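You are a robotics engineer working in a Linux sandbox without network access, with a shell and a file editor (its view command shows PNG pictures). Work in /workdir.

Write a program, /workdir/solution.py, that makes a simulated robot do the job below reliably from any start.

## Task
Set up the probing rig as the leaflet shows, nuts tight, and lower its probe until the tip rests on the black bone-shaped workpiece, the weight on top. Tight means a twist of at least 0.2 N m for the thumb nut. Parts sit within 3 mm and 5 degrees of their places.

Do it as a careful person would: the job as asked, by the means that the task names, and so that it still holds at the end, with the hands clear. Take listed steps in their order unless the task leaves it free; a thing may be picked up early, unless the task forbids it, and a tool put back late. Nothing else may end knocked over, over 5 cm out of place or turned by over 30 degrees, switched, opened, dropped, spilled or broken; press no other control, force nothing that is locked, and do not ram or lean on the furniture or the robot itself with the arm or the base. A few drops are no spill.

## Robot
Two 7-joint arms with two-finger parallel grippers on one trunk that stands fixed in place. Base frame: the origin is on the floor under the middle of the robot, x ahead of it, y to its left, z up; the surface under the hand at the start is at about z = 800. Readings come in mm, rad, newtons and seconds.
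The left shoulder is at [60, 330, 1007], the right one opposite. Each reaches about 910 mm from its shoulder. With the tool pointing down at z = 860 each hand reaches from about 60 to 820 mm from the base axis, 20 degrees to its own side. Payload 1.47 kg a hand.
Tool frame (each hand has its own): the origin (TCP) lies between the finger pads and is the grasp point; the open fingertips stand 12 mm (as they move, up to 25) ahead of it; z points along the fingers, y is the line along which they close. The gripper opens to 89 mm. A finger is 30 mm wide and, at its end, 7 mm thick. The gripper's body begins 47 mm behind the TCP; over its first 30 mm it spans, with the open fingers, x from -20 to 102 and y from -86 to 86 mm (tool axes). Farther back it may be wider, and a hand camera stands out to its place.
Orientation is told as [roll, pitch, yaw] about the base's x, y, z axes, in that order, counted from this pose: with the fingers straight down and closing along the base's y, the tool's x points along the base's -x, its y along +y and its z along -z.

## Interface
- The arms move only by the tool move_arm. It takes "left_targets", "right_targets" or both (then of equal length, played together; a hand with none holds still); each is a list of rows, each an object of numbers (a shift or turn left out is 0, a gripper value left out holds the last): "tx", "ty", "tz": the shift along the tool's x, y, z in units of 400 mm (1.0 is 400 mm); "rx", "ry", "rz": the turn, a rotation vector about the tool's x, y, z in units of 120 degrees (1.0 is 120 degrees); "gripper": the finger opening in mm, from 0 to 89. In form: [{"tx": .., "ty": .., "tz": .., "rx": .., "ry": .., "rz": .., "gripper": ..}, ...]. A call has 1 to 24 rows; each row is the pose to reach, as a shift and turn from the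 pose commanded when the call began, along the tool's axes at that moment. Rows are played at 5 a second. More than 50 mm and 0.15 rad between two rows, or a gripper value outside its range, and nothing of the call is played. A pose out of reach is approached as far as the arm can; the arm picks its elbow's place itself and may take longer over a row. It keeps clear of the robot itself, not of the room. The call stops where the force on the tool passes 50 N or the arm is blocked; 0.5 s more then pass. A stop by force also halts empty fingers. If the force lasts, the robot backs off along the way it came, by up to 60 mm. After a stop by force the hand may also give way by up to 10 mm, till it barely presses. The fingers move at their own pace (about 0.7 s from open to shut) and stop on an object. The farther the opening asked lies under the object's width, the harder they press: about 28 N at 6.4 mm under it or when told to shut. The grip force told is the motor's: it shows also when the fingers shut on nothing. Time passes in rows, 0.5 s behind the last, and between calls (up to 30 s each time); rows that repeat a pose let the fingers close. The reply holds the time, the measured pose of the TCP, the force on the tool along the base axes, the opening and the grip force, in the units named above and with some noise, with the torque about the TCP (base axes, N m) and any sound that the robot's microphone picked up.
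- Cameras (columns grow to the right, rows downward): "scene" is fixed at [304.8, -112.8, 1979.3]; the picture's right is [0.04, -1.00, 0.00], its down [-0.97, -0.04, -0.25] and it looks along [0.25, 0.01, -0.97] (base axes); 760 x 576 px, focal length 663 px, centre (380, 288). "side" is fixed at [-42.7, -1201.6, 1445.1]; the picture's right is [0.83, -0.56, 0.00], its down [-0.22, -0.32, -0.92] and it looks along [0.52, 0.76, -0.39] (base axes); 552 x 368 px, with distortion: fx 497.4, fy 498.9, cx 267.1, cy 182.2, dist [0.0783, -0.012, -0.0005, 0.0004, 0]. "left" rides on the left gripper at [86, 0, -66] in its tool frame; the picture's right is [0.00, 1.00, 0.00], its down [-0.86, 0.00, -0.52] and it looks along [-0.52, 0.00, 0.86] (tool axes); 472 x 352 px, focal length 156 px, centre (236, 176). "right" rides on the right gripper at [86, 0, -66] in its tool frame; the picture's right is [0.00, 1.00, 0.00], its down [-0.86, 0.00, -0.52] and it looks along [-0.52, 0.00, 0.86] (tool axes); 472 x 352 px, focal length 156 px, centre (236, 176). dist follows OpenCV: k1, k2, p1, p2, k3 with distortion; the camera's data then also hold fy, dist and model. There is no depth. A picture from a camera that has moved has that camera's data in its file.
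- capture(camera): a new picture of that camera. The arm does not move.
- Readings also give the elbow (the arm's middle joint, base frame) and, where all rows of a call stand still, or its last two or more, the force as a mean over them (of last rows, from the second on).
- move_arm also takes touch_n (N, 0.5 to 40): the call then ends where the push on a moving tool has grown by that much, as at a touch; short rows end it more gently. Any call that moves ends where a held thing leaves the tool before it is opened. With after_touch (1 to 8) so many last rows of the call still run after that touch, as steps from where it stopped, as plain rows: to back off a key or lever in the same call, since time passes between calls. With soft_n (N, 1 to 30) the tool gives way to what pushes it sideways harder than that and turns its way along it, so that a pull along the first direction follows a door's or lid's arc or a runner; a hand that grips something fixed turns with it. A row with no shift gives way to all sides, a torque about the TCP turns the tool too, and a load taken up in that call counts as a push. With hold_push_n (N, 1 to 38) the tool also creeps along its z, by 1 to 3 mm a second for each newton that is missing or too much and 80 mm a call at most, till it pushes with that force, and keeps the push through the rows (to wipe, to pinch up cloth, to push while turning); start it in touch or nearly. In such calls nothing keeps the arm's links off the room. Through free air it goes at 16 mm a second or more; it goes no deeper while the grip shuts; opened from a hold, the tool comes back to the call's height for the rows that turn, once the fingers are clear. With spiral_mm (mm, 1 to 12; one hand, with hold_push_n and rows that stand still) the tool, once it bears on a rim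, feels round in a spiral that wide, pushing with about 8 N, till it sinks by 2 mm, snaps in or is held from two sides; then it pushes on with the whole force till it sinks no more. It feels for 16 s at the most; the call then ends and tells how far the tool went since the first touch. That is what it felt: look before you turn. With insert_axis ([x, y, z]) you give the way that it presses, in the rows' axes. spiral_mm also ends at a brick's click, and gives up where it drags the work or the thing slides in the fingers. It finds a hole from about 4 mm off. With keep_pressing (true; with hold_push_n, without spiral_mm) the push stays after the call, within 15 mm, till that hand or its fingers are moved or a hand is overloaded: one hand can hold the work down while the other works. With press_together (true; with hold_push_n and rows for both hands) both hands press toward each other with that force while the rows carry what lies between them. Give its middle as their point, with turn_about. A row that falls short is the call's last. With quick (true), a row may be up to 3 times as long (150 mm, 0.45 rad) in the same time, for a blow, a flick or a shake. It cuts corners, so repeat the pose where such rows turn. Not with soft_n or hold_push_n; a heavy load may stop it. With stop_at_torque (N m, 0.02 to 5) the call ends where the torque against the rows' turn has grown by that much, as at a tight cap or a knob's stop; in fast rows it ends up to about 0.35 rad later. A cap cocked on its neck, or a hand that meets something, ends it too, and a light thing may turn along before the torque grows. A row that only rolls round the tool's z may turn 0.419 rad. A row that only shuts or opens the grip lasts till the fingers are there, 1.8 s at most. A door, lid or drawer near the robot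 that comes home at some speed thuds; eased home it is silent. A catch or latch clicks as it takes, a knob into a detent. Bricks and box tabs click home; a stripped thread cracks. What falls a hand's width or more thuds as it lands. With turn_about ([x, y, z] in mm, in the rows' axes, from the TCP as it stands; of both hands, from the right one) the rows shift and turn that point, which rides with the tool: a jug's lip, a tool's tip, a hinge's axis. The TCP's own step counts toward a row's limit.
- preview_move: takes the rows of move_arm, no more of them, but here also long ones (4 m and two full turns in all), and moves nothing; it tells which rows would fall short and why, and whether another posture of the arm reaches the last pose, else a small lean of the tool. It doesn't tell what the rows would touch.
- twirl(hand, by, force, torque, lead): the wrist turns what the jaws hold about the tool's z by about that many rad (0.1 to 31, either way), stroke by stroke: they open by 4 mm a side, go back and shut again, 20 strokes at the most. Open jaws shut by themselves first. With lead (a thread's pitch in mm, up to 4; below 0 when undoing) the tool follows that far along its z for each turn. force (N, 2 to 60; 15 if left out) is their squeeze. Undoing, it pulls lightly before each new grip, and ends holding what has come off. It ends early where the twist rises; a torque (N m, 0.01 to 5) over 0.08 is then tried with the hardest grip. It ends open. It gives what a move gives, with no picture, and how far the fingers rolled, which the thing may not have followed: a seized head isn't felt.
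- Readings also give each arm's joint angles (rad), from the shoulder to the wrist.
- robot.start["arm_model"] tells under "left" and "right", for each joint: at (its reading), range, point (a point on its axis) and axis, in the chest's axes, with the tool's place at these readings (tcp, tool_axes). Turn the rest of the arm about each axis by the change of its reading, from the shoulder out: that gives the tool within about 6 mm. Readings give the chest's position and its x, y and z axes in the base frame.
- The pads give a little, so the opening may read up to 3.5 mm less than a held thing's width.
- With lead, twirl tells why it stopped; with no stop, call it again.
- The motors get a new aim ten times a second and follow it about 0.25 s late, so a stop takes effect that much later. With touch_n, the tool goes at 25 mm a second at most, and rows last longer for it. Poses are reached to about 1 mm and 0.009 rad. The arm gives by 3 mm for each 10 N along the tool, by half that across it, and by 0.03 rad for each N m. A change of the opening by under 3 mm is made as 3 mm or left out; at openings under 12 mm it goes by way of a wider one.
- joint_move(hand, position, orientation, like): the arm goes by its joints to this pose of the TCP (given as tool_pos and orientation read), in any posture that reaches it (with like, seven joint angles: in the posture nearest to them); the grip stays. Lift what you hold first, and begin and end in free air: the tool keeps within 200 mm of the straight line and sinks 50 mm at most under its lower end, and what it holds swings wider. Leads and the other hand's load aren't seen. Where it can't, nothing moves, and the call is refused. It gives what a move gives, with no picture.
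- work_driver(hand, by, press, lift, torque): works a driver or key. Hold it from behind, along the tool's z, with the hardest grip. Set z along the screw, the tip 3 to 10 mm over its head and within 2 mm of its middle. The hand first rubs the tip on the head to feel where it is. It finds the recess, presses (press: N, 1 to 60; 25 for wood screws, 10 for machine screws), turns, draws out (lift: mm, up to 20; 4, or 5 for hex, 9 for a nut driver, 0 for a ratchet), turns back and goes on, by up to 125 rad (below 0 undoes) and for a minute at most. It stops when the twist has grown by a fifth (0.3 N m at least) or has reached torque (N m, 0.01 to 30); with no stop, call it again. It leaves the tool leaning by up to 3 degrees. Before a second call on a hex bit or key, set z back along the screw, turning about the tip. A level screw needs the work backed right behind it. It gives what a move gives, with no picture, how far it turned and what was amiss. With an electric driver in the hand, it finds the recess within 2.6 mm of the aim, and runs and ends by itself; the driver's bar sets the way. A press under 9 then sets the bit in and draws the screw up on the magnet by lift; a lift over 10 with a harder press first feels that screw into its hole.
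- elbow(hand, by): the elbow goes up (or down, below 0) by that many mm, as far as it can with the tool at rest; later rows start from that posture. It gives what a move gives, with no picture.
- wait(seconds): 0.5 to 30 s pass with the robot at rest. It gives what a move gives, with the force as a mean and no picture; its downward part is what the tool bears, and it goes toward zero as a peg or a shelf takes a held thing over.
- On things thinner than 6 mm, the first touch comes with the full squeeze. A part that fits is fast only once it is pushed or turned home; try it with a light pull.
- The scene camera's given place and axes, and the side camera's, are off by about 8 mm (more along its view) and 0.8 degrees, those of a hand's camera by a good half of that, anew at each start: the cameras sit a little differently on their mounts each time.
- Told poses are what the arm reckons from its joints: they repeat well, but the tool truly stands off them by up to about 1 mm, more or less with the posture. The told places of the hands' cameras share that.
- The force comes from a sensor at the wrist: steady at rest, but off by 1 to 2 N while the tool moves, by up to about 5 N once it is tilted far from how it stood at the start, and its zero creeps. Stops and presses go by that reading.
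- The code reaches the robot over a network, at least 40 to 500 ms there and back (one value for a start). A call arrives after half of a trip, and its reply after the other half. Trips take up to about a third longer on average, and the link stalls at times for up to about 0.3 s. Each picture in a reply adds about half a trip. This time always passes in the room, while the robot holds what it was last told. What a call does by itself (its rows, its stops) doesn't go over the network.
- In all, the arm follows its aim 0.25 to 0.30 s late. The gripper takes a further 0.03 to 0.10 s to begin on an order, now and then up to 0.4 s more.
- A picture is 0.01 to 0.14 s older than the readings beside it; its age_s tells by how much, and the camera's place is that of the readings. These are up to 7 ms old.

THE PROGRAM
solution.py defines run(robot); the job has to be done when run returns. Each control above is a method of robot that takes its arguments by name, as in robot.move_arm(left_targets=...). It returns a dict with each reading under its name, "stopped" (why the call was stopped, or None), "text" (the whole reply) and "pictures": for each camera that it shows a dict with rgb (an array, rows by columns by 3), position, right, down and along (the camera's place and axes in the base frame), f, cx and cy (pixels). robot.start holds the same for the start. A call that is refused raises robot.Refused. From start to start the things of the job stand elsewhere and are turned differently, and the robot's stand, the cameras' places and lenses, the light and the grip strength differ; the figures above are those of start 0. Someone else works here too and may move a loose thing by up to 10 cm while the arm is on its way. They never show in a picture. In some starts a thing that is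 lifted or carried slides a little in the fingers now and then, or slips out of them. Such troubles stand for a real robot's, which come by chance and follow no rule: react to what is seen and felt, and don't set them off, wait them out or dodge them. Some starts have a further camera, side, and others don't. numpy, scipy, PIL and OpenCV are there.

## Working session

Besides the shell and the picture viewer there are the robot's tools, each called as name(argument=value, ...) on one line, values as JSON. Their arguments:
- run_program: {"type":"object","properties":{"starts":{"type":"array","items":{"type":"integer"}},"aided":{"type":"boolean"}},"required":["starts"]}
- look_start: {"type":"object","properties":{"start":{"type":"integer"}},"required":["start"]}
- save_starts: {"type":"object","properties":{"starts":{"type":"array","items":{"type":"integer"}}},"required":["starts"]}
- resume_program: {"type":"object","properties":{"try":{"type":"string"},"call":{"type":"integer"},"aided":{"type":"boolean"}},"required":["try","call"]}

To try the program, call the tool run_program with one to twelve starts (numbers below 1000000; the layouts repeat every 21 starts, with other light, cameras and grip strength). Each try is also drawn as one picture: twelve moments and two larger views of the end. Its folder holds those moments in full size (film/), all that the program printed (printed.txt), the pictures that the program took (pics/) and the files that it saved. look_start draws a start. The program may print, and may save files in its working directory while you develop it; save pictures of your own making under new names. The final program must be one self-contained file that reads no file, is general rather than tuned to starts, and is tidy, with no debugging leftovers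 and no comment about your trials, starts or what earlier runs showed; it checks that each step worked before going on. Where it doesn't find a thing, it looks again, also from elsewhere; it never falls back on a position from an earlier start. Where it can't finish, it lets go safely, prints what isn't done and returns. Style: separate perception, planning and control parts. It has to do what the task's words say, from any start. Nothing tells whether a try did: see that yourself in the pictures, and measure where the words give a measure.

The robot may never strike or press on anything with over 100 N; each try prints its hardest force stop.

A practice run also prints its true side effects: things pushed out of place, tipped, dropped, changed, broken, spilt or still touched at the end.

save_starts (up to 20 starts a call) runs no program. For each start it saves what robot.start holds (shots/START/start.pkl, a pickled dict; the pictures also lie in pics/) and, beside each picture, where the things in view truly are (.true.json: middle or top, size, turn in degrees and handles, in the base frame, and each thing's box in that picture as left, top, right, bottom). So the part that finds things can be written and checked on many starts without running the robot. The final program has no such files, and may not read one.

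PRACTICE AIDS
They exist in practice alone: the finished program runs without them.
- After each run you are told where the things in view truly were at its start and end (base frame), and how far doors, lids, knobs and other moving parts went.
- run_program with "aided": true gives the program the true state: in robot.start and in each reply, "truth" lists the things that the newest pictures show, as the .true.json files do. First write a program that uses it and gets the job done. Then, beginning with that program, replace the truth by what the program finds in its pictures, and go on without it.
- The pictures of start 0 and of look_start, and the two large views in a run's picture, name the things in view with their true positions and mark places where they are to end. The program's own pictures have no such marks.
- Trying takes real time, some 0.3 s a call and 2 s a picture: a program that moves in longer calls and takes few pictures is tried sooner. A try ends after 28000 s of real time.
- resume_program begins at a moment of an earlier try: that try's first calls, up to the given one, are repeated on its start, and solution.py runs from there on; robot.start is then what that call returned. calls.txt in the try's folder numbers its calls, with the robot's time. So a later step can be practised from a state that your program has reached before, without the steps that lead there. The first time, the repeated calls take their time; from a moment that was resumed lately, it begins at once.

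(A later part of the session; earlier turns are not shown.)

```bash
cd /workdir && sed -n 340,670p src/d_planning.py
```

```text
@dataclass
class Move:
    """One arm takes a part from one station to another in one grasp."""

    cost: float
    arm: int
    grasp: int
    source: Station
    target: Station

    @property
    def pick(self):
        return self.source.stances[self.arm, self.grasp]

    @property
    def place(self):
        return self.target.stances[self.arm, self.grasp]

    @property
    def width(self):
        return self.source.grasps.widths[self.grasp]

    @property
    def hold(self):
        """The part's pose in the tool's frame."""
        return inverse(self.source.grasps.tools[self.grasp])

    def placing(self, frame, hold):
        """The tool's pose that sets the part, held as it now is, in a new frame of the target."""
        askew = self.hold @ inverse(self.place.part) @ self.place.tool
        return frame @ inverse(self.target.frame) @ self.place.part @ inverse(hold) @ askew


def plan_move(source, target, limit=np.inf):
    """The cheapest move between two stations that costs less than `limit`, or None."""
    grasps = source.grasps
    floor = grasps.costs + source.floor + target.floor
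    order = np.argsort(floor)
    best = None
    for batch in np.array_split(order, len(order) // 24 + 1):
        batch = batch[floor[batch] + 0.3 < limit]
        if not len(batch):
            break
        batch = batch[np.isfinite(source.rate(batch).min(0))]
        costs = grasps.costs[batch] + source.rate(batch) + target.rate(batch)
        if len(batch) and costs.min() < limit:
            arm, k = np.unravel_index(costs.argmin(), costs.shape)
            limit = costs.min()
            best = Move(limit, int(arm), int(batch[k]), source, target)
    return best


def free_spots(bench, terrain, arms, near, size, count=3):
    """Roomy spots on the table, within easy reach and not far from a point."""
    points = apply(bench, lattice(np.arange(-290.0, 100.0, 15.0), np.arange(-510.0, 560.0, 15.0), [0.0]))
    rooms = np.zeros(len(points))
    for radius in np.arange(12.0, 200.0, 12.0):
        rings = points[:, None] + at_height(circle(radius, count=int(radius / 2) + 6), 0.0)
        rooms[(rooms == radius - 12.0) & (terrain.height(rings, 7.5).max(1) <= TABLE_LEVEL + 0.5)] = radius
    arm = min(arms, key=lambda one: np.linalg.norm(one.shoulder - near))
    reach = np.linalg.norm((points - arm.shoulder)[:, :2], axis=1)
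    costs = np.abs(reach - 420.0) / 100 + np.linalg.norm(points - near, axis=1) / 250 - np.minimum(rooms, size + 100.0) / 35
    costs[(rooms < size + 15.0) | (reach < 230.0)] = np.inf
    spots = []
    while len(spots) < count and np.isfinite(costs.min()):
        spots.append(points[costs.argmin()])
        costs[np.linalg.norm(points - spots[-1], axis=1) < 110.0] = np.inf
    return spots


def rest_stations(shape, spots, arms, terrain, lying):
    """Stations where a part can be stood or laid on the table.

    A flat part is laid down by leaning it past its balance, so that it falls on its face as the fingers open wide."""
    gap, rotations = RELEASE_GAP, np.eye(3)[None]
    if not shape.round:
        rotations = about("z", np.arange(4 if shape.reversible else 8) * np.pi / 4)
        if lying:
            slope = np.arctan2(shape.breadth, shape.height) - 0.25
            gap, rotations = TIPPING_GAP, np.vstack([rotations @ about("x", side * slope) for side in (-1.0, 1.0)])
    elif lying:
        rotations = about("z", np.arange(6 if shape.reversible else 12) * np.pi / 6) @ about("y", np.pi / 2)
    if not spots or shape in ((ROUND, WEIGHT) if lying else (PROBE,)):
        return []
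    return [Station(shape, frame, arms, terrain, 0.0, gap) for frame in resting_poses(shape, np.array(spots), rotations)]


def plan_transfer(source, goal, rests):
    """The first move on the cheapest way to the goal: straight there, or by way of one or two rests on the table.

    `rests(lying)` gives the stations at which the part can be stood or laid down."""
    rest_price, dear = 3.0, 14.0
    best = plan_move(source, goal, dear)
    limit = best.cost if best else 3 * dear
    onward = {}
    for lying in (False, True)[:1 + source.grasps.shape.round]:
        if limit < (rest_price + 2.5) * (1 + lying) and not (lying and not onward):
            break
        standing = dict(onward)
        for rest in rests(lying):
            first = plan_move(source, rest, min(dear, limit - rest_price - 1.0))
            if lying and first is None:
                continue
            ways = [(goal, 0.0)] + [(station, cost + rest_price) for station, cost in standing.items()]
            onward[rest] = np.inf
            for station, cost in ways:
                move = plan_move(rest, station, min(dear, onward[rest] - cost, limit - cost - rest_price))
                onward[rest] = move.cost + cost if move else onward[rest]
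            if first and first.cost + rest_price + onward[rest] < limit:
                best, limit = first, first.cost + rest_price + onward[rest]
    return best


def ways_out(part, world, arms, snags):
    """Straight shifts that are open to a part, each with a cost for how far it then still is from lying free.

    `snags` are places where it could not be grasped."""
    terrain, cell, half = world.terrain(part), 4.0, 70
    shifts = lattice(*[np.arange(-half, half + 1) * cell] * 2, [0.0])
    skin = part.skin[np.argsort(part.skin[:, 2])[:int(0.6 * len(part.skin))]]
    skins, centres = np.float32(skin[::len(skin) // 80 + 1] + shifts[:, None]), part.centre + shifts
    overlaps = -terrain.headroom(skins, -3.0).reshape(2 * half + 1, -1)
    brink = ~world.on_table(centres, 50.0 + part.shape.size / 2) & world.on_table(part.centre, 50.0 + part.shape.size / 2)
    shut = (overlaps > max(overlaps[half, half], 0.0) + 1.5) | brink.reshape(overlaps.shape)
    reaches = np.min([apart(centres, arm.shoulder) for arm in arms], 0)
    cramped = np.maximum(np.maximum(reaches - EASY_REACH, NEAREST_REACH - reaches), 0.0) / 30
    for price, margin, height in CRAMPS:
        cramped += price * (terrain.height(skins, margin).max(1) > terrain.height(centres) + height)
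    for snag in snags:
        cramped += 1.5 * np.exp(-(apart(centres, snag) / 50.0) ** 2)
    cramped = remaining = np.float32(np.where(shut, 99.0, cramped.reshape(shut.shape)))
    for _ in range(2 * half):
        remaining = np.where(shut, remaining, np.minimum(remaining, cv2.erode(remaining, np.ones((3, 3))) + 0.012 * cell))
    lengths = np.arange(1, half // 2) * cell
    rays = circle(1.0, count=24)[:, None] * lengths[:, None]
    cells = tuple(np.moveaxis(np.int32(np.rint(rays / cell)) + half, -1, 0))
    costs = np.minimum(cramped, remaining + 0.5)[cells] + 0.003 * lengths
    usable = (np.cumsum(shut[cells], 1) == 0) & (np.arange(len(lengths)) % 3 == 0) & (lengths > 10.0)
    return at_height(rays[usable], 0.0), costs[usable]


def pressing_poses(part, seed, count=2500):
    """Tool poses at which the shut fingertips lie on top of a part, with a price for leaning and being off its middle."""
    random, skin = np.random.default_rng(seed), part.skin
    leans = at_height(random.normal(size=(count, 2)) * random.uniform(0.0, 0.6, (count, 1)), 0.0)
    rotations = turn(leans) @ tool_rotation(random.uniform(0.0, 2 * np.pi, count))
    top = skin[skin[:, 2] > skin[:, 2].max() - 1.0]
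    middle = top.mean(0)
    places = middle + (random.choice(top, count) - middle) * random.uniform(0.0, 0.7, (count, 1))
    tools = pose(places + random.normal(size=(count, 3)) * 6.0 - finger_reach(0.0) * rotations[:, :, 2], rotations)
    tips = apply(tools, at_height(lattice(spaced(-15.0, 15.0, 3.0), [-6.0, 0.0, 6.0]), finger_reach(0.0)))
    rooms = tips[..., 2] - np.minimum(*(Terrain(0.0, pieces).height(tips) for pieces in ([top], part.pieces())))
    bearing = rooms < rooms.min(1, keepdims=True) + 0.7
    off_middle = apart(np.einsum("nk,nkj->nj", bearing, tips) / bearing.sum(1, keepdims=True), middle)
    prices = off_middle / min(part.shape.size, 40.0) + 0.8 * np.linalg.norm(leans, axis=1) + 0.3 / bearing.sum(1)
    return raised(tools, -rooms.min(1)), np.where(rooms.min(1) < 50.0, prices, np.inf)


def dab_targets(tool, load):
    """Tool poses round the likeliest one, from which a held part's foot may find its opening.

    A long part's foot is most likely off because it has swung between the pads, so the tool swings to make up for it."""
    if load.shape is not PROBE:
        return shifted(np.tile(tool, (17, 1, 1)), at_height(np.vstack([[0, 0], circle(1.3, count=6), circle(2.6, count=10)]), 0))
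    offsets = np.array([(4.0 * along + 2.0 * (across % 2), 3.3 * across) for along in range(-3, 4) for across in (0, -1, 1)])
    offsets = offsets[np.argsort(np.linalg.norm(offsets / [5.0, 2.0], axis=1))]
    twists = np.outer(offsets[:, 1], np.r_[tool[:3, 1], 0, 0, 0]) + np.outer(offsets[:, 0], np.r_[0, 0, 0, tool[:3, 1]]) / PROBE.anchor[2]
    return twisted(tool, twists, apply(tool, load.centre))


def righting(shape, leaning, upright, closing):
    """The motion that takes a leaning part upright once pads have squared it along their `closing` direction."""
    head, axis = apply(leaning, shape.anchor), leaning[:3, 2]
    shift = (apply(upright, shape.anchor) - head) * [1.0, 1.0, 0.0]
    shift, axis = (vector - (vector @ closing) * closing for vector in (shift, axis))
    return twisted(np.eye(4), np.r_[shift, turn_vector(swing(unit(axis), UP))], head)


class Planner:
    """Chooses which part to take next, with which arm and how."""

    def __init__(self, world, arms):
        self.world, self.arms, self.shunned, self.snags = world, arms, [], []

    def next_move(self, step):
        """The part to move next for a step, a move for it if it can be grasped, and whether that ends in the step's place."""
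        world = self.world
        in_the_way = world.in_the_way(step)
        parts = sorted(world.at_hand(step.shape),
                       key=lambda part: (part not in in_the_way, abs(part.pose[2, 2]) < 0.95, -part.support))
        blockers = [other for other in in_the_way if other.shape is not step.shape]
        if not blockers:
            for part in parts:
                if not world.lying_over(part) and (way := self._towards(step, part, world.terrain(part))):
                    return part, *way
            blockers = [other for part in parts for other in world.lying_over(part)]
            blockers += [part for part in parts if not part.shape.round and tilt(part.pose) > 0.8]
        stuck = []
        for other in blockers or self._crowding_out(step, parts):
            if move := self.clearing(other):
                return other, move, False
            stuck.append(other)
        return (stuck or parts)[0], None, False

    def nudging(self, part):
        """How to draw a part that cannot be grasped towards more room, with the shut fingertips on top of it.

        Gives the arm's number, its stance at the start, and the shift."""
        terrain, whole = self.world.terrain(part), self.world.terrain()
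        self.snags.append(Part(part.shape, part.pose))
        shifts, shift_prices = ways_out(part, self.world, self.arms, [old.centre for old in self.snags if old.shape is part.shape])
        tools, prices = pressing_poses(part, len(self.snags))
        prices += crowding(whole, raised(tools, 4.0), 0.0)
        free = np.argsort(prices)[:min(np.isfinite(prices).sum(), 900)]
        tools, prices, best, limit = tools[free], prices[free], None, np.inf
        for number, arm in enumerate(self.arms if len(tools) else ()):
            joints, awkward = arm.solve(tools)
            awkward = np.maximum(awkward, arm.solve(raised(tools, 35.0), joints)[1])
            starts = np.where(whole.headroom(arm.forearm(joints), 19.5) > 10.0, prices + 0.3 * awkward, np.inf)
            for price, shift in sorted(zip(shift_prices, shifts), key=lambda pair: pair[0]):
                left = np.argsort(starts)[:min(np.sum(starts + price < limit), 80)]
                if not len(left):
                    break
                path = np.outer(spaced(0.0, 1.0, 12.0 / np.linalg.norm(shift))[1:], shift)
                costs = starts[left] + price + 0.5 * np.max([crowding(terrain, shifted(tools[left], way), 0.0) for way in path], 0)
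                if costs.min() < limit:
                    costs += 0.1 * arm.solve(shifted(tools[left], shift + 35.0 * UP), joints[left])[1]
                if costs.min() < limit:
                    limit, k = costs.min(), left[costs.argmin()]
                    best = number, Stance(part.pose, tools[k], joints[k]), shift
        if best is None:
            raise Setback(f"there is no way to take the {part.shape.name}", part.centre)
        return best

    def cut_short(self, move):
        """The move changed so that the held part goes to a rest on the table, or else back to where it came from."""
        shape = move.source.grasps.shape
        rests = self._rests(Part(shape, move.source.frame), self.world.terrain())
        for lying in (False, True):
            costs = {rest: rest.rate(np.array([move.grasp]))[move.arm, 0] for rest in rests(lying)}
            if costs and np.isfinite(min(costs.values())):
                return Move(move.cost, move.arm, move.grasp, move.source, min(costs, key=costs.get))
        return Move(move.cost, move.arm, move.grasp, move.source, move.source)

    def on_the_spot(self, step):
        """A move that tells how to hold a step's part where it is mounted; a nut has to be held along its axis."""
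        gap, skews, off_axis = (RELEASE_GAP, NUT_SKEWS, np.inf) if step.thread else (3 * RELEASE_GAP, SQUARE, 0.0)
        seat = Station(step.shape, self.world.goal(step), self.arms, self.world.terrain(step), 0.0, gap, skews, off_axis,
                       self.shunned)
        if (move := plan_move(seat, seat)) is None:
            raise Setback(f"there is no way to take the {step.shape.name} in its place")
        return move

    def clearing(self, part):
        """A move that sets a part aside, or None."""
        terrain = self.world.terrain(part)
        rests = self._rests(part, terrain)
        for source, lying in itertools.product(self._sources(part, terrain), (False, True)):
            if moves := [move for rest in rests(lying) if (move := plan_move(source, rest))]:
                return min(moves, key=lambda move: move.cost)
        return None

    def drawing_near(self, allowance):
        """How to drag the base by a stud that is too far off for its nut to be turned, or None.

        Gives the arm's number, its stance with one open finger behind the stud, and the pull."""
        world, terrain = self.world, self.world.terrain()
        ways = [(number, foot, (arm.shoulder - foot) * [1.0, 1.0, 0.0])
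                for foot in (world.goal(stud)[:3, 3] for stud in STUDS) for number, arm in enumerate(self.arms)]
        number, foot, way = max((min(pair, key=lambda one: np.linalg.norm(one[2])) for pair in (ways[:2], ways[2:])),
                                key=lambda one: np.linalg.norm(one[2]))
        excess = np.linalg.norm(way) - SCREWING_REACH
        if excess < 0.0 or allowance < 8.0:
            return None
        turns, sides, skews, heights = lattice(np.arange(-0.75, 0.8, 0.15), [-1.0, 1.0], [0.0, 0.06, 0.12, 0.2],
                                               np.arange(62.0, 104.0, 8.0)).T
        directions = about("z", turns) @ unit(way)
        lengths = np.minimum((excess + 14.0) / np.cos(turns), allowance)
        rotations = (turn(np.cross(directions, UP) * -skews[:, None])
                     @ tool_rotation(np.arctan2(directions[:, 1], directions[:, 0]) + sides * np.pi / 2))
        slack = 7.0 + skews * (STUD_HEIGHT - heights)
        tools = pose(foot + np.outer(heights, UP) + directions * (WIDE_OPEN / 2 - STUD.radius - slack)[:, None], rotations)
        joints, awkward = self.arms[number].solve(tools)
        costs = (crowding(terrain, tools, WIDE_OPEN) + 0.3 * awkward + 3.0 * skews + 0.04 * heights + np.abs(turns)
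                 + 0.3 * np.maximum(excess - lengths * np.cos(turns), 0.0))
        costs += self.arms[number].solve(raised(tools, STUD_HEIGHT + 25.0 - heights), joints)[1] * 0.3
        rims = apply(world.base, at_height(walk(BASE_OUTLINE, 5.0)[0], 0.0)) + (directions * lengths[:, None])[:, None]
        for price, parts in ((0.5, [plate for plate in world.plates() if plate.shape is not BASE]), (0.15, world.loose)):
            beside = Terrain(0.0, [piece for part in parts for piece in part.pieces()])
            costs += price * np.sum(beside.height(rims, 3.0) > 0.0, 1)
        best = np.argmin(costs)
        if not np.isfinite(costs[best]):
            return None
        return number, Stance(world.base, tools[best], joints[best]), directions[best] * (lengths + slack)[best]

    def _crowding_out(self, step, parts):
        """The loose parts without which one of the given parts could be brought to the step's place."""
        world = self.world
        for part, other in itertools.product(parts, world.loose):
            nearness = min(apart(other.centre, point) for point in (part.centre, world.goal(step)[:3, 3]))
            if (other is not part and nearness < part.shape.size + other.shape.size + 90.0
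                    and self._towards(step, part, world.terrain(part, other))):
                yield other

    def _towards(self, step, part, terrain):
        goal, rests = self._goal(step, terrain), self._rests(part, terrain)
        for source in self._sources(part, terrain):
            if move := plan_transfer(source, goal, rests):
                return move, move.target is goal
        return None

    def _sources(self, part, terrain):
        depth = max(0.0, -terrain.headroom(part.skin, 9.0))
        for skews in (SQUARE, PICK_SKEWS):
            yield Station(part.shape, part.pose, self.arms, terrain, depth, PICK_GAP, skews, shunned=self.shunned)

    def _goal(self, step, terrain):
        return Station(step.shape, self.world.goal(step), self.arms, terrain, step.stroke, RELEASE_GAP,
                       off_axis=1.0 * (step.thread > 0.0), shunned=self.shunned)

    def _rests(self, part, terrain):
        spots = functools.cache(lambda: free_spots(self.world.bench, terrain, self.arms, part.centre, part.shape.size))
        return functools.cache(lambda lying: rest_stations(part.shape, spots(), self.arms, terrain, lying))
```

```bash
cd /workdir && cat dev/epi.py; cat dev/x1.py; cat lg.py; sed -n 250,380p src/b_shapes.py
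```

```text
import pickle,time,traceback,os,sys,json
np.set_printoptions(precision=2,suppress=True,linewidth=220)
_real_run = run
_SH={s.name:s for s in (DOWEL,ROUND,BALL,COLUMN,NUT,BUSH,PROBE,WEIGHT,BONE,BOW,BRIDGE)}
_NM={'locating dowel':DOWEL,'bone-shaped workpiece':BONE,'bowed workpiece':BOW,'round workpiece':ROUND,'datum ball':BALL,'bridge column':COLUMN,'probe bridge':BRIDGE,'guide bush':BUSH,'plunger probe':PROBE,'probe weight':WEIGHT}
_ALL=list(STUDS)+STEPS
def run(robot):
    logf=open('log.txt','w'); D=dict(n=0,t=0,truth=None,pic=0,cpu=time.process_time(),depth=0); os.makedirs('dbg',exist_ok=True)
    def log(*a): print(f"[{D['n']} {D['t']:.0f}s c{time.process_time()-D['cpu']:.0f}]",*a,file=logf,flush=True)
    G=globals(); G['_log']=log; G['_D']=D
    cfg=json.load(open('/workdir/cfg.json')) if os.path.exists('/workdir/cfg.json') else {}
    state=None
    if robot.start['t']>1 and cfg.get('resume'):
        state=min((pickle.load(open(f'/workdir/runs/{p}.pkl'.replace(':','/dbg/step'),'rb')) for p in cfg['resume']),key=lambda st:sum(np.linalg.norm(h[2][:3,3]-robot.start[n+'_tool_pos']) for h,n in zip(st['hands'],('left','right')))); D['n']=state['n']
    start=dict(state['start']) if state else robot.start
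    if state: start.update({k:v for k,v in robot.start.items() if k not in('pictures','arm_model')})
    class Rec:
        Refused=robot.Refused
        def __getattr__(s,name):
            def f(**k):
                D['n']+=1
                if D['n']-D.get('n0',D['n'])>cfg.get('most',650): log('SETBACK dev limit'); raise SystemExit
                try: r=getattr(robot,name)(**k)
                except robot.Refused as e: log('NOTE REFUSED',name,str(e)[:20]); raise
                if name=='capture':
                    D['pic']+=1; D['truth']=r.get('truth'); D['rgb']=r['pictures'][k['camera']]
                else: D['t']=r['t']
                return r
            return f
    Rec.start=start
    _call=Hand.call
    def call(self,control,aim,**k):
        try: st=_call(self,control,aim,**k)
        except Setback: log(self.name[0],control[:5],'slip at',self.tool[:3,3].round(1),f'w{self.opening:.1f}'); raise
        T=self.tool; r=self.reply
        o={a:(np.round(b,2) if a!='hand' else b) for a,b in k.items() if 'targets' not in a and a not in('position','orientation','like','hand','seconds')}
        rows=k.get(self.name+'_targets')
        log(self.name[0],control[:5],len(rows) if rows else '',*[f'{a}={b}' for a,b in o.items()],'at',T[:3,3].round(1),'err',(T[:3,3]-aim[:3,3]).round(1),(turn_vector(T[:3,:3]@aim[:3,:3].T)*1000).round(0),'F',self.read('contact_force').round(1),f'w{self.opening:.1f}',f"Tz{self.read('wrist_torque')[2]:.2f} j{self.joints[6]:.1f}" if 'stop_at_torque' in k or 'hold_push_n' in k else '',('STOP '+str(st).split('hand):')[-1].split(';')[0].replace('the force on the tool changed by as much as was asked','touch')) if st else '',('\n      '+' | '.join(l for l in r['text'].split('\n') if not l.startswith(('t:','left_','right_','chest')))[:900]+f"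 torque {self.read('wrist_torque')}") if control=='twirl' or 'spiral_mm' in k or 'sound' in r['text'] or 'heard' in r['text'] else '')
        if D.get('step',0)>14 and r.get('truth') and control=='move_arm' and abs(T[2,3]-1000)<55:
            TT={t['name']:t for t in r['truth']}; log('    ',*[f"{n.split()[-1]} {[round(x) for x in TT[n]['centre']]} t{TT[n].get('tilt')}" for n in ('guide bush','plunger probe','probe weight') if n in TT and TT[n]['centre'][2]>890])
        return st
    Hand.call=call
    _look=Hand.look
    def look(self):
        v=_look(self); v.n=D['n']; v.rgb=D['rgb']['rgb']; v.truth=D['truth']
        pickle.dump(dict(picture=D['rgb'],told=v.told,seat=self.seat,tool=v.tool,opening=v.opening,truth=D['truth'],load=self.load and (self.load.shape.name,self.load.pose),world=snap_world(D['job'].world)),open(f"dbg/v{D['n']:04d}.pkl",'wb'))
        return v
    Hand.look=look
    def terr(shape,P):
        if not D['truth']: return ''
        if shape in(BASE_PRINT,):
            T=[t for t in D['truth'] if 'base' in t['name']]
            return f"TRUTH {(P[:2,3]-T[0]['centre'][:2]).round(1)} yaw {np.degrees(heading(P)):.2f}/{T[0]['yaw']}" if T else ''
        T=[t for t in D['truth'] if _NM.get(t['name']) is shape]
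        if not T: return ''
        c=apply(P,[0,0,shape.height/2]) if shape.round else apply(P,shape.anchor)
        t=min(T,key=lambda t:np.linalg.norm(c-t['centre'])); return f"TRUTH {(c-t['centre']).round(1)} tilt {np.degrees(tilt(P)):.1f}/{t['tilt']}"
    _fit=fit
    def fit_(shape,frame,views,*a,**k):
        f=_fit(shape,frame,views,*a,**k); who=sys._getframe(1).f_code.co_name
        if who=='refit_resting': who=sys._getframe(2).f_code.co_name
        if who not in('refine','judged','find_plate','follow_tray') and (who!='gone' or f.support<.3 and f.seen>60):
            log('  fit',who,shape.name[:6],f'sup {f.support:.2f} seen {f.seen:.0f}','moved',(apply(f.pose,shape.anchor)-apply(frame,shape.anchor)).round(1),(turn_vector(f.pose[:3,:3]@frame[:3,:3].T)*1000).round(0),terr(shape,f.pose))
        return f
    G['fit']=fit_
    def snap_world(w):
        return w and dict(base=w.base,bench=w.bench,trays=list(w.trays),loose=[(p.shape.name,p.pose,p.support,p.examined) for p in w.loose],decoys=[(p.shape.name,p.pose) for p in w.decoys],missed=[(p.shape.name,p.pose) for p in w.missed],mounted={_ALL.index(s):P for s,P in w.mounted.items()},unexplored=w.unexplored)
    def found(w): return ' '.join(f'{p.shape.name[:4]} {p.centre.round(0)} t{np.degrees(tilt(p.pose)):.0f} {p.support:.2f};' for p in w.loose).replace('. ',' ').replace('.]',']')
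    _do=Job.do
    def do(self,step):
        if self.finished(step): return
        i=D['step']=STEPS.index(step); log('=== STEP',i,step.shape.name); D['n0']=D['n']
        pickle.dump(dict(n=D['n'],start={k:v for k,v in start.items() if k!='truth'},world=snap_world(self.world),hands=[(h.seat,h.mount,h.aim) for h in self.hands],hand=self.hands.index(self.hand),tightened=[_ALL.index(s) for s in self.tightened]),open(f'dbg/step{i:02d}'+('b' if os.path.exists(f'dbg/step{i:02d}.pkl') else '')+'.pkl','wb'))
        if i>cfg.get('last',99): raise SystemExit
        return _do(self,step)
    Job.do=do
    _plan=Planner.next_move
    def plan(self,step):
        r=_plan(self,step); part,m,direct=r[:3]; L=lambda T:np.degrees(np.arccos(np.clip(-T[2,2],-1,1)))*np.sign(T[2,0]+1e-3)
        if m is None: log('NOTE nograsp',part.shape.name[:6],part.centre.round(0),f'tilt {np.degrees(tilt(part.pose)):.0f} sup {part.support:.2f}'); return r
        log('PLAN',part.shape.name,part.centre.round(0),f'tilt {np.degrees(tilt(part.pose)):.0f} sup {part.support:.2f}','LR'[m.arm],f'cost {m.cost:.1f} grasp {m.source.grasps.costs[m.grasp]:.2f} lean {L(m.pick.tool):.0f}>{L(m.place.tool):.0f}','direct' if direct else ('via' if part.shape is step.shape else 'asi'),m.target.frame[:3,3].round(0),round(np.degrees(tilt(m.target.frame))))
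        return r
    Planner.next_move=plan
    _nu=Planner.nudging
    def nu(self,part):
        r=_nu(self,part); log('NOTE nudge','LR'[r[0]],r[2].round(0),f'lean {np.degrees(np.arccos(np.clip(-r[1].tool[2,2],-1,1))):.0f}'); return r
    Planner.nudging=nu
    if cfg.get('drop'):
        rng=np.random.default_rng(int(abs(start['left_tool_pos'][0])*10)+cfg.get('seed',0)); _carry=Job.carry; _swing=Hand.swing; D['drops']={}
        def carry(self,hand,move):
            st=D.get('step',0); p=cfg['drop']*(0.4 if st<5 else 1)
            if st in cfg.get('dropsteps',range(17)) and not D['drops'].get(st) and rng.random()<p:
                D['drops'][st]=1; t=self.world.terrain()
                tool,j=plan_perch(hand.arm,t,move.place.tool,move.place.joints,move.target.depth+45.0,hand.opening,hand.load_skin)
                route=plan_route(hand.arm,t,hand.joints,j,hand.opening,hand.load_skin)
                if route:
                    way=[hand.joints]+route; path=np.vstack([np.linspace(a,b,40)[1:] for a,b in zip(way,way[1:])]); T=hand.arm.forward(path)[0]
                    along=np.cumsum(np.linalg.norm(np.diff(T[:,:3,3],axis=0,prepend=T[:1,:3,3]),axis=1)); s1=rng.uniform(0.35,1.0)*along[-1]
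                    k1=int(np.searchsorted(along,s1-1e-6)); k0=int(np.searchsorted(along,s1-80.0))
                    for q in route[:k0//39]: hand.swing(q)
                    hand.swing(path[k0]); ks=[k for k in np.linspace(k0,k1,4).astype(int)[1:]]
                    P=[T[k]@inverse(T[k0])@hand.aim for k in ks]; load=hand.load; hand.load=None
                    if max(gap(a,b)[1] for a,b in zip([hand.aim]+P,P))>0.14 or max(gap(a,b)[0] for a,b in zip([hand.aim]+P,P))>48: P=[hand.aim]*2
                    hand.play(P,min(89,hand.opening+8)); hand.wait(1.5); hand.grip(0.0); hand.load=load; hand.load_width=hand.opening
                    if hand.opening<3: hand.load=None
                    log('NOTE DROP',apply(hand.tool,load.centre).round(0)); raise Setback(f'the {load.shape.name} slipped',apply(hand.tool,load.centre))
            return _carry(self,hand,move)
        Job.carry=carry
    _rev=World.review
    def rev(self,step,views,spot,reach):
        before=list(self.loose); _rev(self,step,views,spot,reach)
        log('REVIEW',spot.round(0),reach,len(views),'views; new:',*[f'{p.shape.name[:4]} {p.centre.round(0)} t{np.degrees(tilt(p.pose)):.0f} {p.support:.2f} {terr(p.shape,p.pose)};' for p in self.loose if p not in before],'lacking',[s.name[:4] for s in PART_SHAPES if self.lacking(s)])
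    World.review=rev
    _fl=World.follow_load
    def fl(self,load,views,up):
        P=_fl(self,load,views,up); T=views[-1].tool
        if P is not load.pose: log('NOTE slid',(apply(T@P,load.shape.anchor)-apply(T@load.pose,load.shape.anchor)).round(1),round(gap(P,load.pose)[1]*1000))
        log('  load',terr(load.shape,T@P)); return P
    World.follow_load=fl
    _wr=Hand.wring
    def wr(self,top):
        t=_wr(self,top); log(f'NOTE twist {t:.2f}'); return t
    Hand.wring=wr
    _fs=World.follow_swaying
    def fs(self,views):
        _fs(self,views)
        if STEPS[15] in self.mounted:
            P=self.mounted[STEPS[15]]; T=[t for t in D['truth'] or [] if t['name']=='plunger probe']
            log(f"NOTE tilt {np.degrees(tilt(P)):.1f}/{T and T[0]['tilt']}",(np.degrees((self.base@P)[:2,2])).round(1))
    World.follow_swaying=fs
    _dn=Planner.drawing_near
    def dn(self,a):
        r=_dn(self,a)
        if r: log('NOTE drag',f'{a:.0f}',r and r[2].round(0),[round(min(apart(h.shoulder,self.world.goal(s)[:3,3]) for h in self.arms)) for s in STUDS])
        return r
    Planner.drawing_near=dn
    _sw=Job.sweep
    def sw(self,step):
        log('NOTE sweep'); _sw(self,step); log('FOUND',found(self.world))
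    Job.sweep=sw
    if cfg.get('exec'): exec(open(cfg['exec']).read(),G)
    _cp=changed_places
    def cp(a,b,known):
        r=_cp(a,b,known); log('NOTE changes',*[p[:2].round(0) for p in r[:7]]); cv2.imwrite(f"dbg/diff{D['n']}.png",np.hstack([b.image[...,::-1],np.abs(a.image-b.image)*5])); return r
    G['changed_places']=cp
    _tb=Job.take_bearings
    def tb(self):
        D['job']=self
        if not state:
            _tb(self); log('FOUND',found(self.world),'lacking',[s.name[:4] for s in PART_SHAPES if self.world.lacking(s)]); return
        s=state['world']; w=self.world=World.__new__(World); w.base,w.bench,w.trays,w.unexplored=s['base'],s['bench'],s['trays'],s['unexplored']
        w.loose=[Part(_SH[n],*r) for n,*r in s['loose']]; w.decoys=[Part(_SH[n],P) for n,P in s['decoys']]; w.missed=[Part(_SH[n],P) for n,P in s.get('missed',[])]; self.base_home=w.base[:3,3]; w.mounted={_ALL[i]:P for i,P in s['mounted'].items()}
        for h,(seat,mount,aim) in zip(self.hands,state['hands']): h.seat,h.mount,h.aim=seat,mount,aim
        pic=start['pictures']['scene']; self.first_scene=View(pic,told_camera(pic)); self.planner=Planner(w,[h.arm for h in self.hands]); self.hand=self.hands[state['hand']]; self.tightened=[_ALL[i] for i in state['tightened']]
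    Job.take_bearings=tb
    _si=Setback.__init__
    def si(self,*a): log('SETBACK',a[0]); _si(self,*a)
    Setback.__init__=si
    import builtins
    G['print']=lambda *a,**k: builtins.print(*a,**k) if k or not str(a[0]).startswith('Trying') else None
    try: _real_run(Rec())
    except SystemExit: pass
    except Exception: traceback.print_exc(); traceback.print_exc(file=logf)
    for k in range(cfg.get('linger',0)):
        T={t['name']:t for t in robot.capture(camera='scene').get('truth') or []}; log('NOTE linger',*[f"{n.split()[-1]} {T[n]['centre']} t{T[n].get('tilt')}" for n in ('guide bush','plunger probe','probe weight') if n in T]); robot.wait(seconds=30)
    log('END')

def stir(self, middle):
    load=self.load; job=_D['job']; world=job.world
    def see():
        v=self.look(); v.hide_behind([])
        f=fit(WEIGHT,v.tool@load.pose,[v],leeway(3.0,0.05,0.01),(4.0,3.0,2.5,2.0,1.5,1.2,1.0,0.8,0.8),0.0)
        return apply(f.pose,WEIGHT.anchor),v,f
    z=self.aim[2,3]; R=self.aim[:3,:3]
    p,v,f=see(); off=p-v.tool[:3,3]; _log('NOTE ref',off,f.support,f.seen,'middle',middle[:3,3])
    for ex,ey in [(x,y) for y in (0.75,0.0,1.5,-0.75,2.25) for x in (0,-0.75,-1.5,-2.25,-3.0)]:
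        start=pose([middle[0,3]+ex,middle[1,3]+ey,z+0.5],R)
        spiral = at_height(np.tile(circle(1.0, count=12), (4, 1)) * np.linspace(4.2, 0.0, 48)[:, None], 0.0)
        for turns in np.split(spiral, 2):
            self.play(shifted(start, turns))
        held=self.tool[:3,3]; self.load=None
        self.grip(64.0)
        p,v,f=see(); T={t['name']:t for t in v.truth}
        _log('NOTE e',ex,ey,'held',(held-middle[:3,3])[:2],'fell',(p-off-held)[:2].round(1),f'{np.linalg.norm((p-off-held)[:2]):.1f}','abs',(p-off-middle[:3,3])[:2].round(1),*[f"{n.split()[-1][0]} {[round(x) for x in T[n]['centre'][:2]]} t{T[n].get('tilt')}" for n in ('guide bush','plunger probe','probe weight') if n in T])
        for k in range(2): self.aim=self.tool; self.line(pose([*(p-off)[:2],z],R))
        self.grip(0.0); self.load=load
Hand.stir=stir
import sys,glob,re
def err(l):
    m=re.search(r'TRUTH \[([^\]]*)\]',l)
    return max(abs(float(x)) for x in m.group(1).split()) if m else 0
for d in sorted(glob.glob(f'runs/{sys.argv[1]}*')):
    print('#####',d); L=open(d+'/log.txt').read().split('\n'); mode=sys.argv[2] if len(sys.argv)>2 else 's'
    if mode in('s','S'):
        out=''
        for l in L:
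            n=l[1:].split(' ')[0]
            if '=== STEP' in l: out+='\n'+l.split('STEP')[1][:9]+f'@{n}'
            elif 'PLAN' in l: out+=' '+re.sub(r'.*tilt (\d+) sup \S+ (\w) cost (\S+) grasp \S+ lean (\S+) (.{3}).*',r'[t\1 \2\3 \4 \5]',l).replace(' 0>0 dir','').replace(' dir','').replace('t0 ','')
            elif 'SETBACK' in l: out+=f' !{n} '+l.split('SETBACK')[1][:70]
            elif 'spiral' in l: out+=f' spiral@{n}'
            elif 'NOTE' in l: out+=f' {n}:'+l.split('NOTE')[1][:90]
            elif 'Error' in l: out+=' '+l[:100]
            elif ' END' in l: out+='\n'+l
            elif mode=='S' and ' fit ' in l and err(l)>2.5: out+=f" {l.split()[4][:9]}@{n}e{err(l):.0f}"
        print(out[1:])
    else:
        a,b=int(sys.argv[2]),int(sys.argv[3]); on=False
        for l in L:
            if l.startswith('['): on=a<=int(l[1:].split(' ')[0])<=b
            if on and ' wait ' not in l and not('joint' in l and 'STOP' not in l and len(sys.argv)<5): print(re.sub(r' +',' ',re.sub(r'^\[(\d+) \S+ \S+\]',r'\1',l)).replace('[ ','[').replace(' ]',']').replace('touch_n=','t').replace('move_','m').replace('. ',' ').replace('.]',']')[:260])
    """The base's two studs, and the steps of the leaflet in their order."""
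    studs = tuple(Step(STUD, (*place, 0.0), 0.0) for place in STUD_PLACES)
    dowels = [Step(DOWEL, (*place, -HOLE_DEPTH), HOLE_DEPTH, HOLE_DEPTH) for place in DOWEL_PLACES]
    workpieces = [Step(shape, (*place, 0.0), DOWEL.height - HOLE_DEPTH, mates=tuple(mates)) for shape, place, mates
                  in ((ROUND, ROUND_PLACE, dowels[4:]), (BOW, BOW_PLACE, dowels[2:4]), (BONE, BONE_PLACE, dowels[:2]))]
    ball = Step(BALL, (*BALL_PLACE, -11.0), 11.0, 11.0)
    columns = [Step(COLUMN, stud.place, STUD_HEIGHT, mates=(stud,)) for stud in studs]
    bridge = Step(BRIDGE, (*BONE_PLACE, 72.0), STUD_HEIGHT - 72.0, mates=studs)
    nuts = [Step(NUT, (*stud.place[:2], 84.0), STUD_HEIGHT - 84.0, mates=(stud,), thread=7.5) for stud in studs]
    bush = Step(BUSH, (*BONE_PLACE, 73.0), 11.0, 11.0, (bridge,))
    probe = Step(PROBE, (*BONE_PLACE, BONE.height), 98.0 - BONE.height, mates=(bush,), sways=True)
    weight = Step(WEIGHT, (*BONE_PLACE, BONE.height + 129.0), 18.0, mates=(probe,), sways=True)
    return studs, [*dowels, *workpieces, ball, *columns, bridge, *nuts, bush, probe, weight]


STUDS, STEPS = read_leaflet()
TRAY_PARTS = [(BONE, BOW, ROUND, BALL, DOWEL), (PROBE, BRIDGE, WEIGHT, BUSH, NUT, COLUMN)]
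PART_SHAPES = (BONE, BOW, PROBE, BRIDGE, ROUND, WEIGHT, BUSH, NUT, COLUMN, BALL, DOWEL)
THREAD_PITCH, TIGHT = 1.25, 0.2

# The bench's frame has its origin on the table top, midway between the places of the two trays.
TABLE_LEVEL, TRAY_HEIGHT = 800.0, 6.0
TRAY_PLACES = [(0.0, 300.0), (0.0, -300.0)]
TRAY_OUTLINE = rectangle(-105, 105, -140, 140)
BOARD_OUTLINE = rectangle(135, 435, -143, 307) @ about("z", -0.0215)[:2, :2] + [7.7, -2.5]
TABLE_OUTLINE = rectangle(-380, 450, -625, 760)
TRAY = Flat("tray", [TRAY_OUTLINE], TRAY_HEIGHT, coarse_step=14.0)
BOARD = Flat("breadboard", [BOARD_OUTLINE], 14.5, coarse_step=14.0)
BENCH = Flat("bench", [TRAY_OUTLINE + place for place in TRAY_PLACES] + [BOARD_OUTLINE], TRAY_HEIGHT,
             spots=lattice([160, 200], [-110, 80, 270]), tone=DARK, coarse_step=30.0)
PLATE = Flat("steel plate", [rectangle(-20, 312, 483, 775)], 16.0)
BENCH_CLUTTER = ([prism(rectangle(200, 435, -143, 210), 15.0, 95.0)]
                 + [prism(circle(19.0, (x, 513), 12), 16.0, 34.0) for x in (5, 288)]
                 + [prism(rectangle(x, x + 8, -590, -158), 0.0, min(300.0, (x - 142) * 1.9)) for x in range(150, 330, 8)])
SOCKET = Turned("socket", [(0, 8, 10.0, METAL)], bore=6.8)
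TUBE = Turned("tube", [(0, 42, 9.5, METAL)], bore=6.0)
PEG = Turned("peg", [(0, 12, 4.0, METAL)])
REST = Flat("rest", [rectangle(-22, 22, -5, 5)], 10.0)
TUBE_PLACE = (0.0, 70.0)
TRAY_HOLDERS = [[(SOCKET, (-70.0, y)) for y in range(-108, 109, 54)] + [(SOCKET, (-5.0, 30.0))],
                [(TUBE, TUBE_PLACE), (PEG, (0.0, -40.0)), (PEG, (0.0, -100.0)), (PEG, (-70.0, -15.0)),
                 (REST, (75.0, -65.0)), (REST, (75.0, 65.0))]]

CAMERA_PLACE = np.array([86.0, 0.0, -66.0])


def finger_reach(opening):
    """How far the fingertips stand ahead of the tool's origin."""
    return np.sqrt(55.0 ** 2 - (opening / 2 - 9.0) ** 2) - 30.0


def both_sides(boxes):
    return boxes + [(x, (-y[1], -y[0]), z) for x, y, z in boxes]


def finger_boxes(opening):
    """Pads, finger backs and knuckles as (x, y, z) ranges in the tool's frame."""
    tip, half = finger_reach(opening), opening / 2
    return both_sides([((-15, 15), (half, half + 7), (tip - 12, tip)), ((-15, 15), (half, half + 14), (tip - 50, tip - 12)),
                       ((-14, 14), (half, half + 26), (tip - 62, tip - 42))])


def housing_boxes(opening):
    """Finger links, gripper body, connector, camera and wrist as (x, y, z) ranges in the tool's frame."""
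    return both_sides([((-10, 10), (opening / 2, 56 + 0.37 * opening), (-88, finger_reach(opening) - 58))]) + [
        ((-24, 32), (-54, 54), (-90, -46)), ((-35, 38), (-52, 52), (-160, -90)), ((-60, -25), (-25, 25), (-122, -80)),
        ((72, 114), (-19, 19), (-100, -60)), ((33, 80), (-7, 7), (-130, -88)), ((-42, 42), (-45, 45), (-230, -160))]


def box_skin(boxes, step):
    """Points on the faces of boxes."""
    skins = []
    for box in boxes:
        points = lattice(*[spaced(low, high, step) for low, high in box])
        skins.append(points[np.any((points == np.min(box, 1)) | (points == np.max(box, 1)), axis=1)])
    return np.vstack(skins)


@dataclass(eq=False)
class Part:
    """A part whose pose is known."""

    shape: object
    pose: np.ndarray
    support: float = 1.0
    examined: bool = False

    @property
    def centre(self):
        return apply(self.pose, self.shape.anchor)

    @property
    def skin(self):
        return apply(self.pose, self.shape.skin)

    def pieces(self):
        return [apply(self.pose, piece) for piece in self.shape.pieces]


class Terrain:
    """A height map of convex pieces on the table."""

    CELL, CORNER, SHAPE = 1.5, np.array([100.0, -800.0]), (640, 1120)

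    def __init__(self, floor, pieces):
        self.floor = floor
        self.maps = {0.0: np.full(self.SHAPE, floor, np.float32)}
        for piece in sorted(pieces, key=lambda corners: corners[:, 2].max()):
            cells = np.int32(np.rint((piece[:, 1::-1] - self.CORNER[::-1]) / self.CELL * 16))
            cv2.fillConvexPoly(self.maps[0.0], cv2.convexHull(cells), float(piece[:, 2].max()), shift=4)

    def height(self, points, margin=0.0):
        """The greatest height within `margin` of each point or, for a margin below zero, the least."""
        if margin not in self.maps:
            step = min(margin, 7.5)
            self.height(np.zeros((1, 3)), margin - step)
            reach = np.arange(-int(abs(step) / self.CELL), int(abs(step) / self.CELL) + 1) * self.CELL
            disc = np.uint8(np.hypot(*np.meshgrid(reach, reach)) <= abs(step) + 0.3)
            self.maps[margin] = (cv2.dilate if step > 0.0 else cv2.erode)(self.maps[margin - step], disc)
        row, column = (np.clip((points[..., k] - self.CORNER[k]) / self.CELL + 0.5, 0, self.SHAPE[k] - 1).astype(np.int32)
                       for k in range(2))
        return self.maps[margin].ravel()[row * self.SHAPE[1] + column]

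    def headroom(self, points, margin):
        """How far each set of points stays above everything within `margin` of it."""
        return np.min(points[..., 2] - self.height(points, margin), -1)
```

```bash
cd /workdir && grep -n "REFUSED" -r runs/0[23]*/log.txt | awk -F: '{print $1}' | sort | uniq -c; python3 lg.py 032_start18 s | tail -3 | cut -c1-1500; grep -n -B6 -A8 "REFUSED" runs/032_start18/log.txt | cut -c1-170 | head -70; grep -i -m5 "refus" runs/032_start18/calls.txt | cut -c1-300
```

```text
      1 runs/020_start1/log.txt
      3 runs/020_start2/log.txt
      1 runs/020_start4/log.txt
      2 runs/021_start6/log.txt
      2 runs/026_start14/log.txt
      2 runs/026_start16/log.txt
      1 runs/026_start18/log.txt
      2 runs/028_start16/log.txt
      1 runs/028_start19/log.txt
      2 runs/028_start3/log.txt
      2 runs/028_start4/log.txt
      6 runs/032_start18/log.txt
 15 probe@923 !928  the weight is not where it was 948: tilt 17.3/20 [-12.3 -11.8] 984: tilt 15.7/16 [-11.4 -10.6] 1019: tilt 14.7/15 [-13.1  -6.2] 1053: tilt 3.9/4 [-3.7 -1.4] 1087: tilt 0.7/0 [-0.3 -0.6]
 16 weigh@1087 1101: tilt 1.8/0 [ 1.8 -0. ] 1104: changes [268. 145.] [308. 240.] [255. -81.] [175. 330.] [ 292. -180.] [ 525. -489.] [-181 1119: tilt 1.8/0 [ 1.8 -0. ] 1138: tilt 1.8/0 [ 1.8 -0. ] 1156: tilt 1.8/0 [ 1.8 -0. ] 1164: REFUSED joint_move it found no way ther 1165: REFUSED joint_move it found no way ther 1166: REFUSED joint_move it found no way ther 1170: REFUSED joint_move it found no way ther 1171: REFUSED joint_move it found no way ther 1173: REFUSED joint_move it found no way ther !1173  there is no room for the hand over the place !1173  there is no room for the hand over the place !1173  there is no room for the hand over the place !1173  there is no room for the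 hand over the place !1173  there is no room for the hand over the place !1173  there is no room for the hand over the place !1173  there is no room for the hand over the place !1173  there is no room for the hand over the place !1173  there is no room for the hand over the place
[1173 1811s c24] END
469-[1156 1796s c24] REVIEW [255. -81. 815.] 150.0 5 views; new: lacking ['weig']
470-[1157 1801s c24] r joint  at [ 299.4 -480.5 1080.4] err [-0.6 -0.5  0.4] [ 4. -2. -2.] F [ 0.5  1.1 -0.7] w87.6   
471-[1158 1804s c24] l joint  at [184.9 352.5 954. ] err [-0.2 -0.6  0. ] [-1.  0.  3.] F [-0.2  0.   0.9] w60.0   
472-[1159 1805s c24] l wait  at [184.9 352.5 953.9] err [-0.2 -0.6 -0.1] [-0.  2.  3.] F [-0.3  0.1  0.9] w60.0   
473-[1161 1806s c24] l joint  at [175.7 395.3 940.6] err [ 0.2 -0.1  0.3] [-3. -2.  2.] F [-0.1  0.1  0.7] w60.0   
474-[1162 1807s c24] l wait  at [175.7 395.  940.6] err [ 0.2 -0.4  0.3] [-1. -1.  1.] F [-0.2  0.1  0.7] w60.0   
475:[1164 1807s c24] NOTE REFUSED joint_move it found no way ther
476:[1165 1807s c24] NOTE REFUSED joint_move it found no way ther
477:[1166 1807s c24] NOTE REFUSED joint_move it found no way ther
478-[1167 1809s c24] l joint  at [173.3 427.2 924.6] err [ 0.2 -0.2 -0.3] [-3. -4.  3.] F [-0.1  0.   0.7] w60.0   
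479-[1168 1810s c24] l wait  at [173.4 427.2 924.9] err [ 0.3 -0.2 -0. ] [-1. -4.  1.] F [-0.3 -0.1  0.8] w60.0   
480:[1170 1810s c24] NOTE REFUSED joint_move it found no way ther
481:[1171 1810s c24] NOTE REFUSED joint_move it found no way ther
482-[1172 1811s c24] l joint  at [146.7 430.1 935. ] err [-0.1  0.2 -0.3] [-2. -3.  0.] F [-0.4  0.4  0.8] w60.0   
483:[1173 1811s c24] NOTE REFUSED joint_move it found no way ther
484-[1173 1811s c24] SETBACK there is no room for the hand over the place
485-[1173 1811s c24] SETBACK there is no room for the hand over the place
486-[1173 1811s c24] SETBACK there is no room for the hand over the place
487-[1173 1811s c24] SETBACK there is no room for the hand over the place
488-[1173 1811s c24] SETBACK there is no room for the hand over the place
489-[1173 1811s c24] SETBACK there is no room for the hand over the place
490-[1173 1811s c24] SETBACK there is no room for the hand over the place
491-[1173 1811s c24] SETBACK there is no room for the hand over the place
```

```bash
cd /workdir && cat src/a_geometry.py | sed -n 1,200p; cat dev/ed.py; cat build.py
```

```text
"""Sets up the probing rig as its leaflet shows.

The file has five parts: geometry, the shapes of things, perception, planning and control, followed by the job
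itself. Lengths are in mm, angles in rad, and poses are 4 x 4 matrices in the robot's base frame.
"""

import contextlib
import copy
import functools
import itertools
import warnings
from dataclasses import dataclass

import cv2
import numpy as np
from scipy.optimize import least_squares
from scipy.spatial.transform import Rotation


class Setback(Exception):
    """Something did not work out; the job looks again, at `spot` if one is given, and makes a new try."""

    def __init__(self, reason, spot=None):
        super().__init__(reason)
        self.spot = spot


# ======================================================================================================================
# Geometry
# ======================================================================================================================

UP = np.array([0.0, 0.0, 1.0])
FINGERS_DOWN = np.diag([-1.0, 1.0, -1.0])


def turn(vector):
    """Rotation matrices for one or many rotation vectors."""
    vector = np.asarray(vector, float)
    return Rotation.from_rotvec(vector.reshape(-1, 3)).as_matrix().reshape(vector.shape[:-1] + (3, 3))


def turn_vector(rotation):
    return Rotation.from_matrix(rotation).as_rotvec()


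def about(axis, angle):
    return turn(np.multiply.outer(angle, np.eye(3)["xyz".index(axis)]))


def pose(position=(0.0, 0.0, 0.0), rotation=np.eye(3)):
    position = np.asarray(position, float)
    result = np.zeros(np.broadcast_shapes(position.shape[:-1], rotation.shape[:-2]) + (4, 4))
    result[..., :3, :3], result[..., :3, 3], result[..., 3, 3] = rotation, position, 1.0
    return result


def inverse(frame):
    back = np.swapaxes(frame[..., :3, :3], -1, -2)
    return pose(-np.einsum("...ij,...j->...i", back, frame[..., :3, 3]), back)


def apply(frame, points):
    """Carries a point, or rows of points, out of one or many frames."""
    points = np.asarray(points, float)
    if points.ndim == 1:
        return frame[..., :3, :3] @ points + frame[..., :3, 3]
    return points @ np.swapaxes(frame[..., :3, :3], -1, -2) + frame[..., None, :3, 3]


def shifted(frame, shift):
    return pose(frame[..., :3, 3] + shift, frame[..., :3, :3])


def raised(frame, height):
    return shifted(frame, np.multiply.outer(height, UP))


def twisted(frame, twist, pivot):
    """The frame after a shift (twist[:3]) and a turn (twist[3:]) about the pivot."""
    spin = turn(twist[..., 3:])
    position = np.einsum("...ij,...j->...i", spin, frame[..., :3, 3] - pivot) + pivot + twist[..., :3]
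    return pose(position, spin @ frame[..., :3, :3])


def between(start, end, fraction):
    spin = turn(np.multiply.outer(fraction, turn_vector(end[:3, :3] @ start[:3, :3].T)))
    return pose(start[:3, 3] + np.multiply.outer(fraction, end[:3, 3] - start[:3, 3]), spin @ start[:3, :3])


def gap(first, second):
    """Distance and angle between two poses."""
    return (np.linalg.norm(first[:3, 3] - second[:3, 3]),
            np.linalg.norm(turn_vector(first[:3, :3] @ second[:3, :3].T)))


def apart(first, second):
    """Distance between points as seen from above."""
    return np.linalg.norm((first - second)[..., :2], axis=-1)


def unit(vector):
    return vector / (np.linalg.norm(vector, axis=-1, keepdims=True) + 1e-9)


def tilt(frame):
    return np.arccos(np.clip(frame[..., 2, 2], -1.0, 1.0))


def heading(frame):
    return np.arctan2(frame[..., 1, 0], frame[..., 0, 0])


def swing(source, target):
    """The smallest rotation that takes one unit vector onto another."""
    axis = np.cross(source, target)
    angle = np.arctan2(np.linalg.norm(axis, axis=-1), np.sum(source * target, -1))
    return turn(unit(axis + [1e-7, 0.0, 0.0]) * angle[..., None])


def aligned(frame, direction, pivot=(0.0, 0.0, 0.0)):
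    """The frame turned about one of its own points until its z has the given direction."""
    rotation = swing(frame[:3, 2], direction) @ frame[:3, :3]
    return pose(apply(frame, pivot) - rotation @ pivot, rotation)


def tool_rotation(facing, lean=0.0):
    """Fingers down with the camera towards `facing`; a positive lean points them that way and raises the camera."""
    return about("z", facing) @ about("y", -np.asarray(lean)) @ np.diag([1.0, -1.0, -1.0])


def rotation_from_axes(axes):
    return Rotation.from_matrix(np.transpose(axes)).as_matrix()


def rotation_from_reading(angles):
    return Rotation.from_euler("xyz", angles).as_matrix() @ FINGERS_DOWN


def reading_from_rotation(rotation):
    with warnings.catch_warnings():
        warnings.simplefilter("ignore")
        return Rotation.from_matrix(rotation @ FINGERS_DOWN).as_euler("xyz")


def lattice(*axes):
    return np.stack(np.meshgrid(*axes, indexing="ij"), -1).reshape(-1, len(axes))


def spaced(low, high, step):
    return np.linspace(low, high, int(np.ceil((high - low) / step - 1e-6)) + 1)


def circle(radius, centre=(0.0, 0.0), count=32):
    angles = np.arange(count) * 2 * np.pi / count
    return np.c_[np.cos(angles), np.sin(angles)] * radius + centre


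def rectangle(x_low, x_high, y_low, y_high):
    return np.array([[x_low, y_low], [x_high, y_low], [x_high, y_high], [x_low, y_high]], float)


def at_height(points, height):
    return np.c_[points, np.full(len(points), float(height))]


def prism(outline, low, high):
    return np.vstack([at_height(outline, low), at_height(outline, high)])


def walk(loop, step, least=8):
    """Evenly spaced points on a closed polygon, with their directions and their spacing."""
    closed = np.vstack([loop, loop[:1]])
    along = np.r_[0.0, np.cumsum(np.linalg.norm(np.diff(closed, axis=0), axis=1))]
    count = max(least, int(round(along[-1] / step)))

    def point(distance):
        return np.stack([np.interp(distance % along[-1], along, closed[:, k]) for k in range(2)], -1)

    stations = (np.arange(count) + 0.5) * along[-1] / count
    return point(stations), unit(point(stations + 1.5) - point(stations - 1.5)), along[-1] / count


def blend_outline(strokes, fillet, grow=0.0):
    """Outline of round-ended strokes (start, end, radius) with filleted inner corners, counter-clockwise."""
    scale, half = 5.0, 100.0
    canvas = np.zeros((int(2 * half * scale),) * 2, np.uint8)
    grid = lattice(*[np.arange(len(canvas)) / scale - half] * 2)[:, ::-1]
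    for start, end, radius in strokes:
        start, span = np.array(start, float), np.subtract(end, start)
        along = np.clip((grid - start) @ span / max(span @ span, 1e-9), 0.0, 1.0)
        inside = np.linalg.norm(grid - start - along[:, None] * span, axis=1) <= radius + fillet
        canvas |= inside.reshape(canvas.shape)
    depth = cv2.distanceTransform(canvas, cv2.DIST_L2, cv2.DIST_MASK_PRECISE) / scale
    loops, _ = cv2.findContours(np.uint8(depth > fillet - grow), cv2.RETR_EXTERNAL, cv2.CHAIN_APPROX_NONE)
    return loops[0][::-4, 0] / scale - half


def sub(f,a,b,n=1):
    s=open('/workdir/src/'+f).read(); assert s.count(a)>=1,(f,a); assert n!=1 or s.count(a)==1,(f,a,s.count(a)); open('/workdir/src/'+f,'w').write(s.replace(a,b))
def cut(f,a,b,new):
    s=open('/workdir/src/'+f).read(); assert s.count(a)==1,(f,a,s.count(a)); i=s.index(a); j=s.index(b,i+1) if b else len(s); open('/workdir/src/'+f,'w').write(s[:i]+new+s[j:])
A,B,C,D,E,F='a_geometry.py','b_shapes.py','c_perception.py','d_planning.py','e_control.py','f_job.py'
import glob,sys
src=''.join(open(f).read() for f in sorted(glob.glob('/workdir/src/*.py'))).rstrip()+'\n'
open('/workdir/dev/rig.py','w').write(src)
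if len(sys.argv)>1:
    if sys.argv[1]!='final': src+='\n\n'+open(sys.argv[1]).read()
    open('/workdir/solution.py','w').write(src)
```

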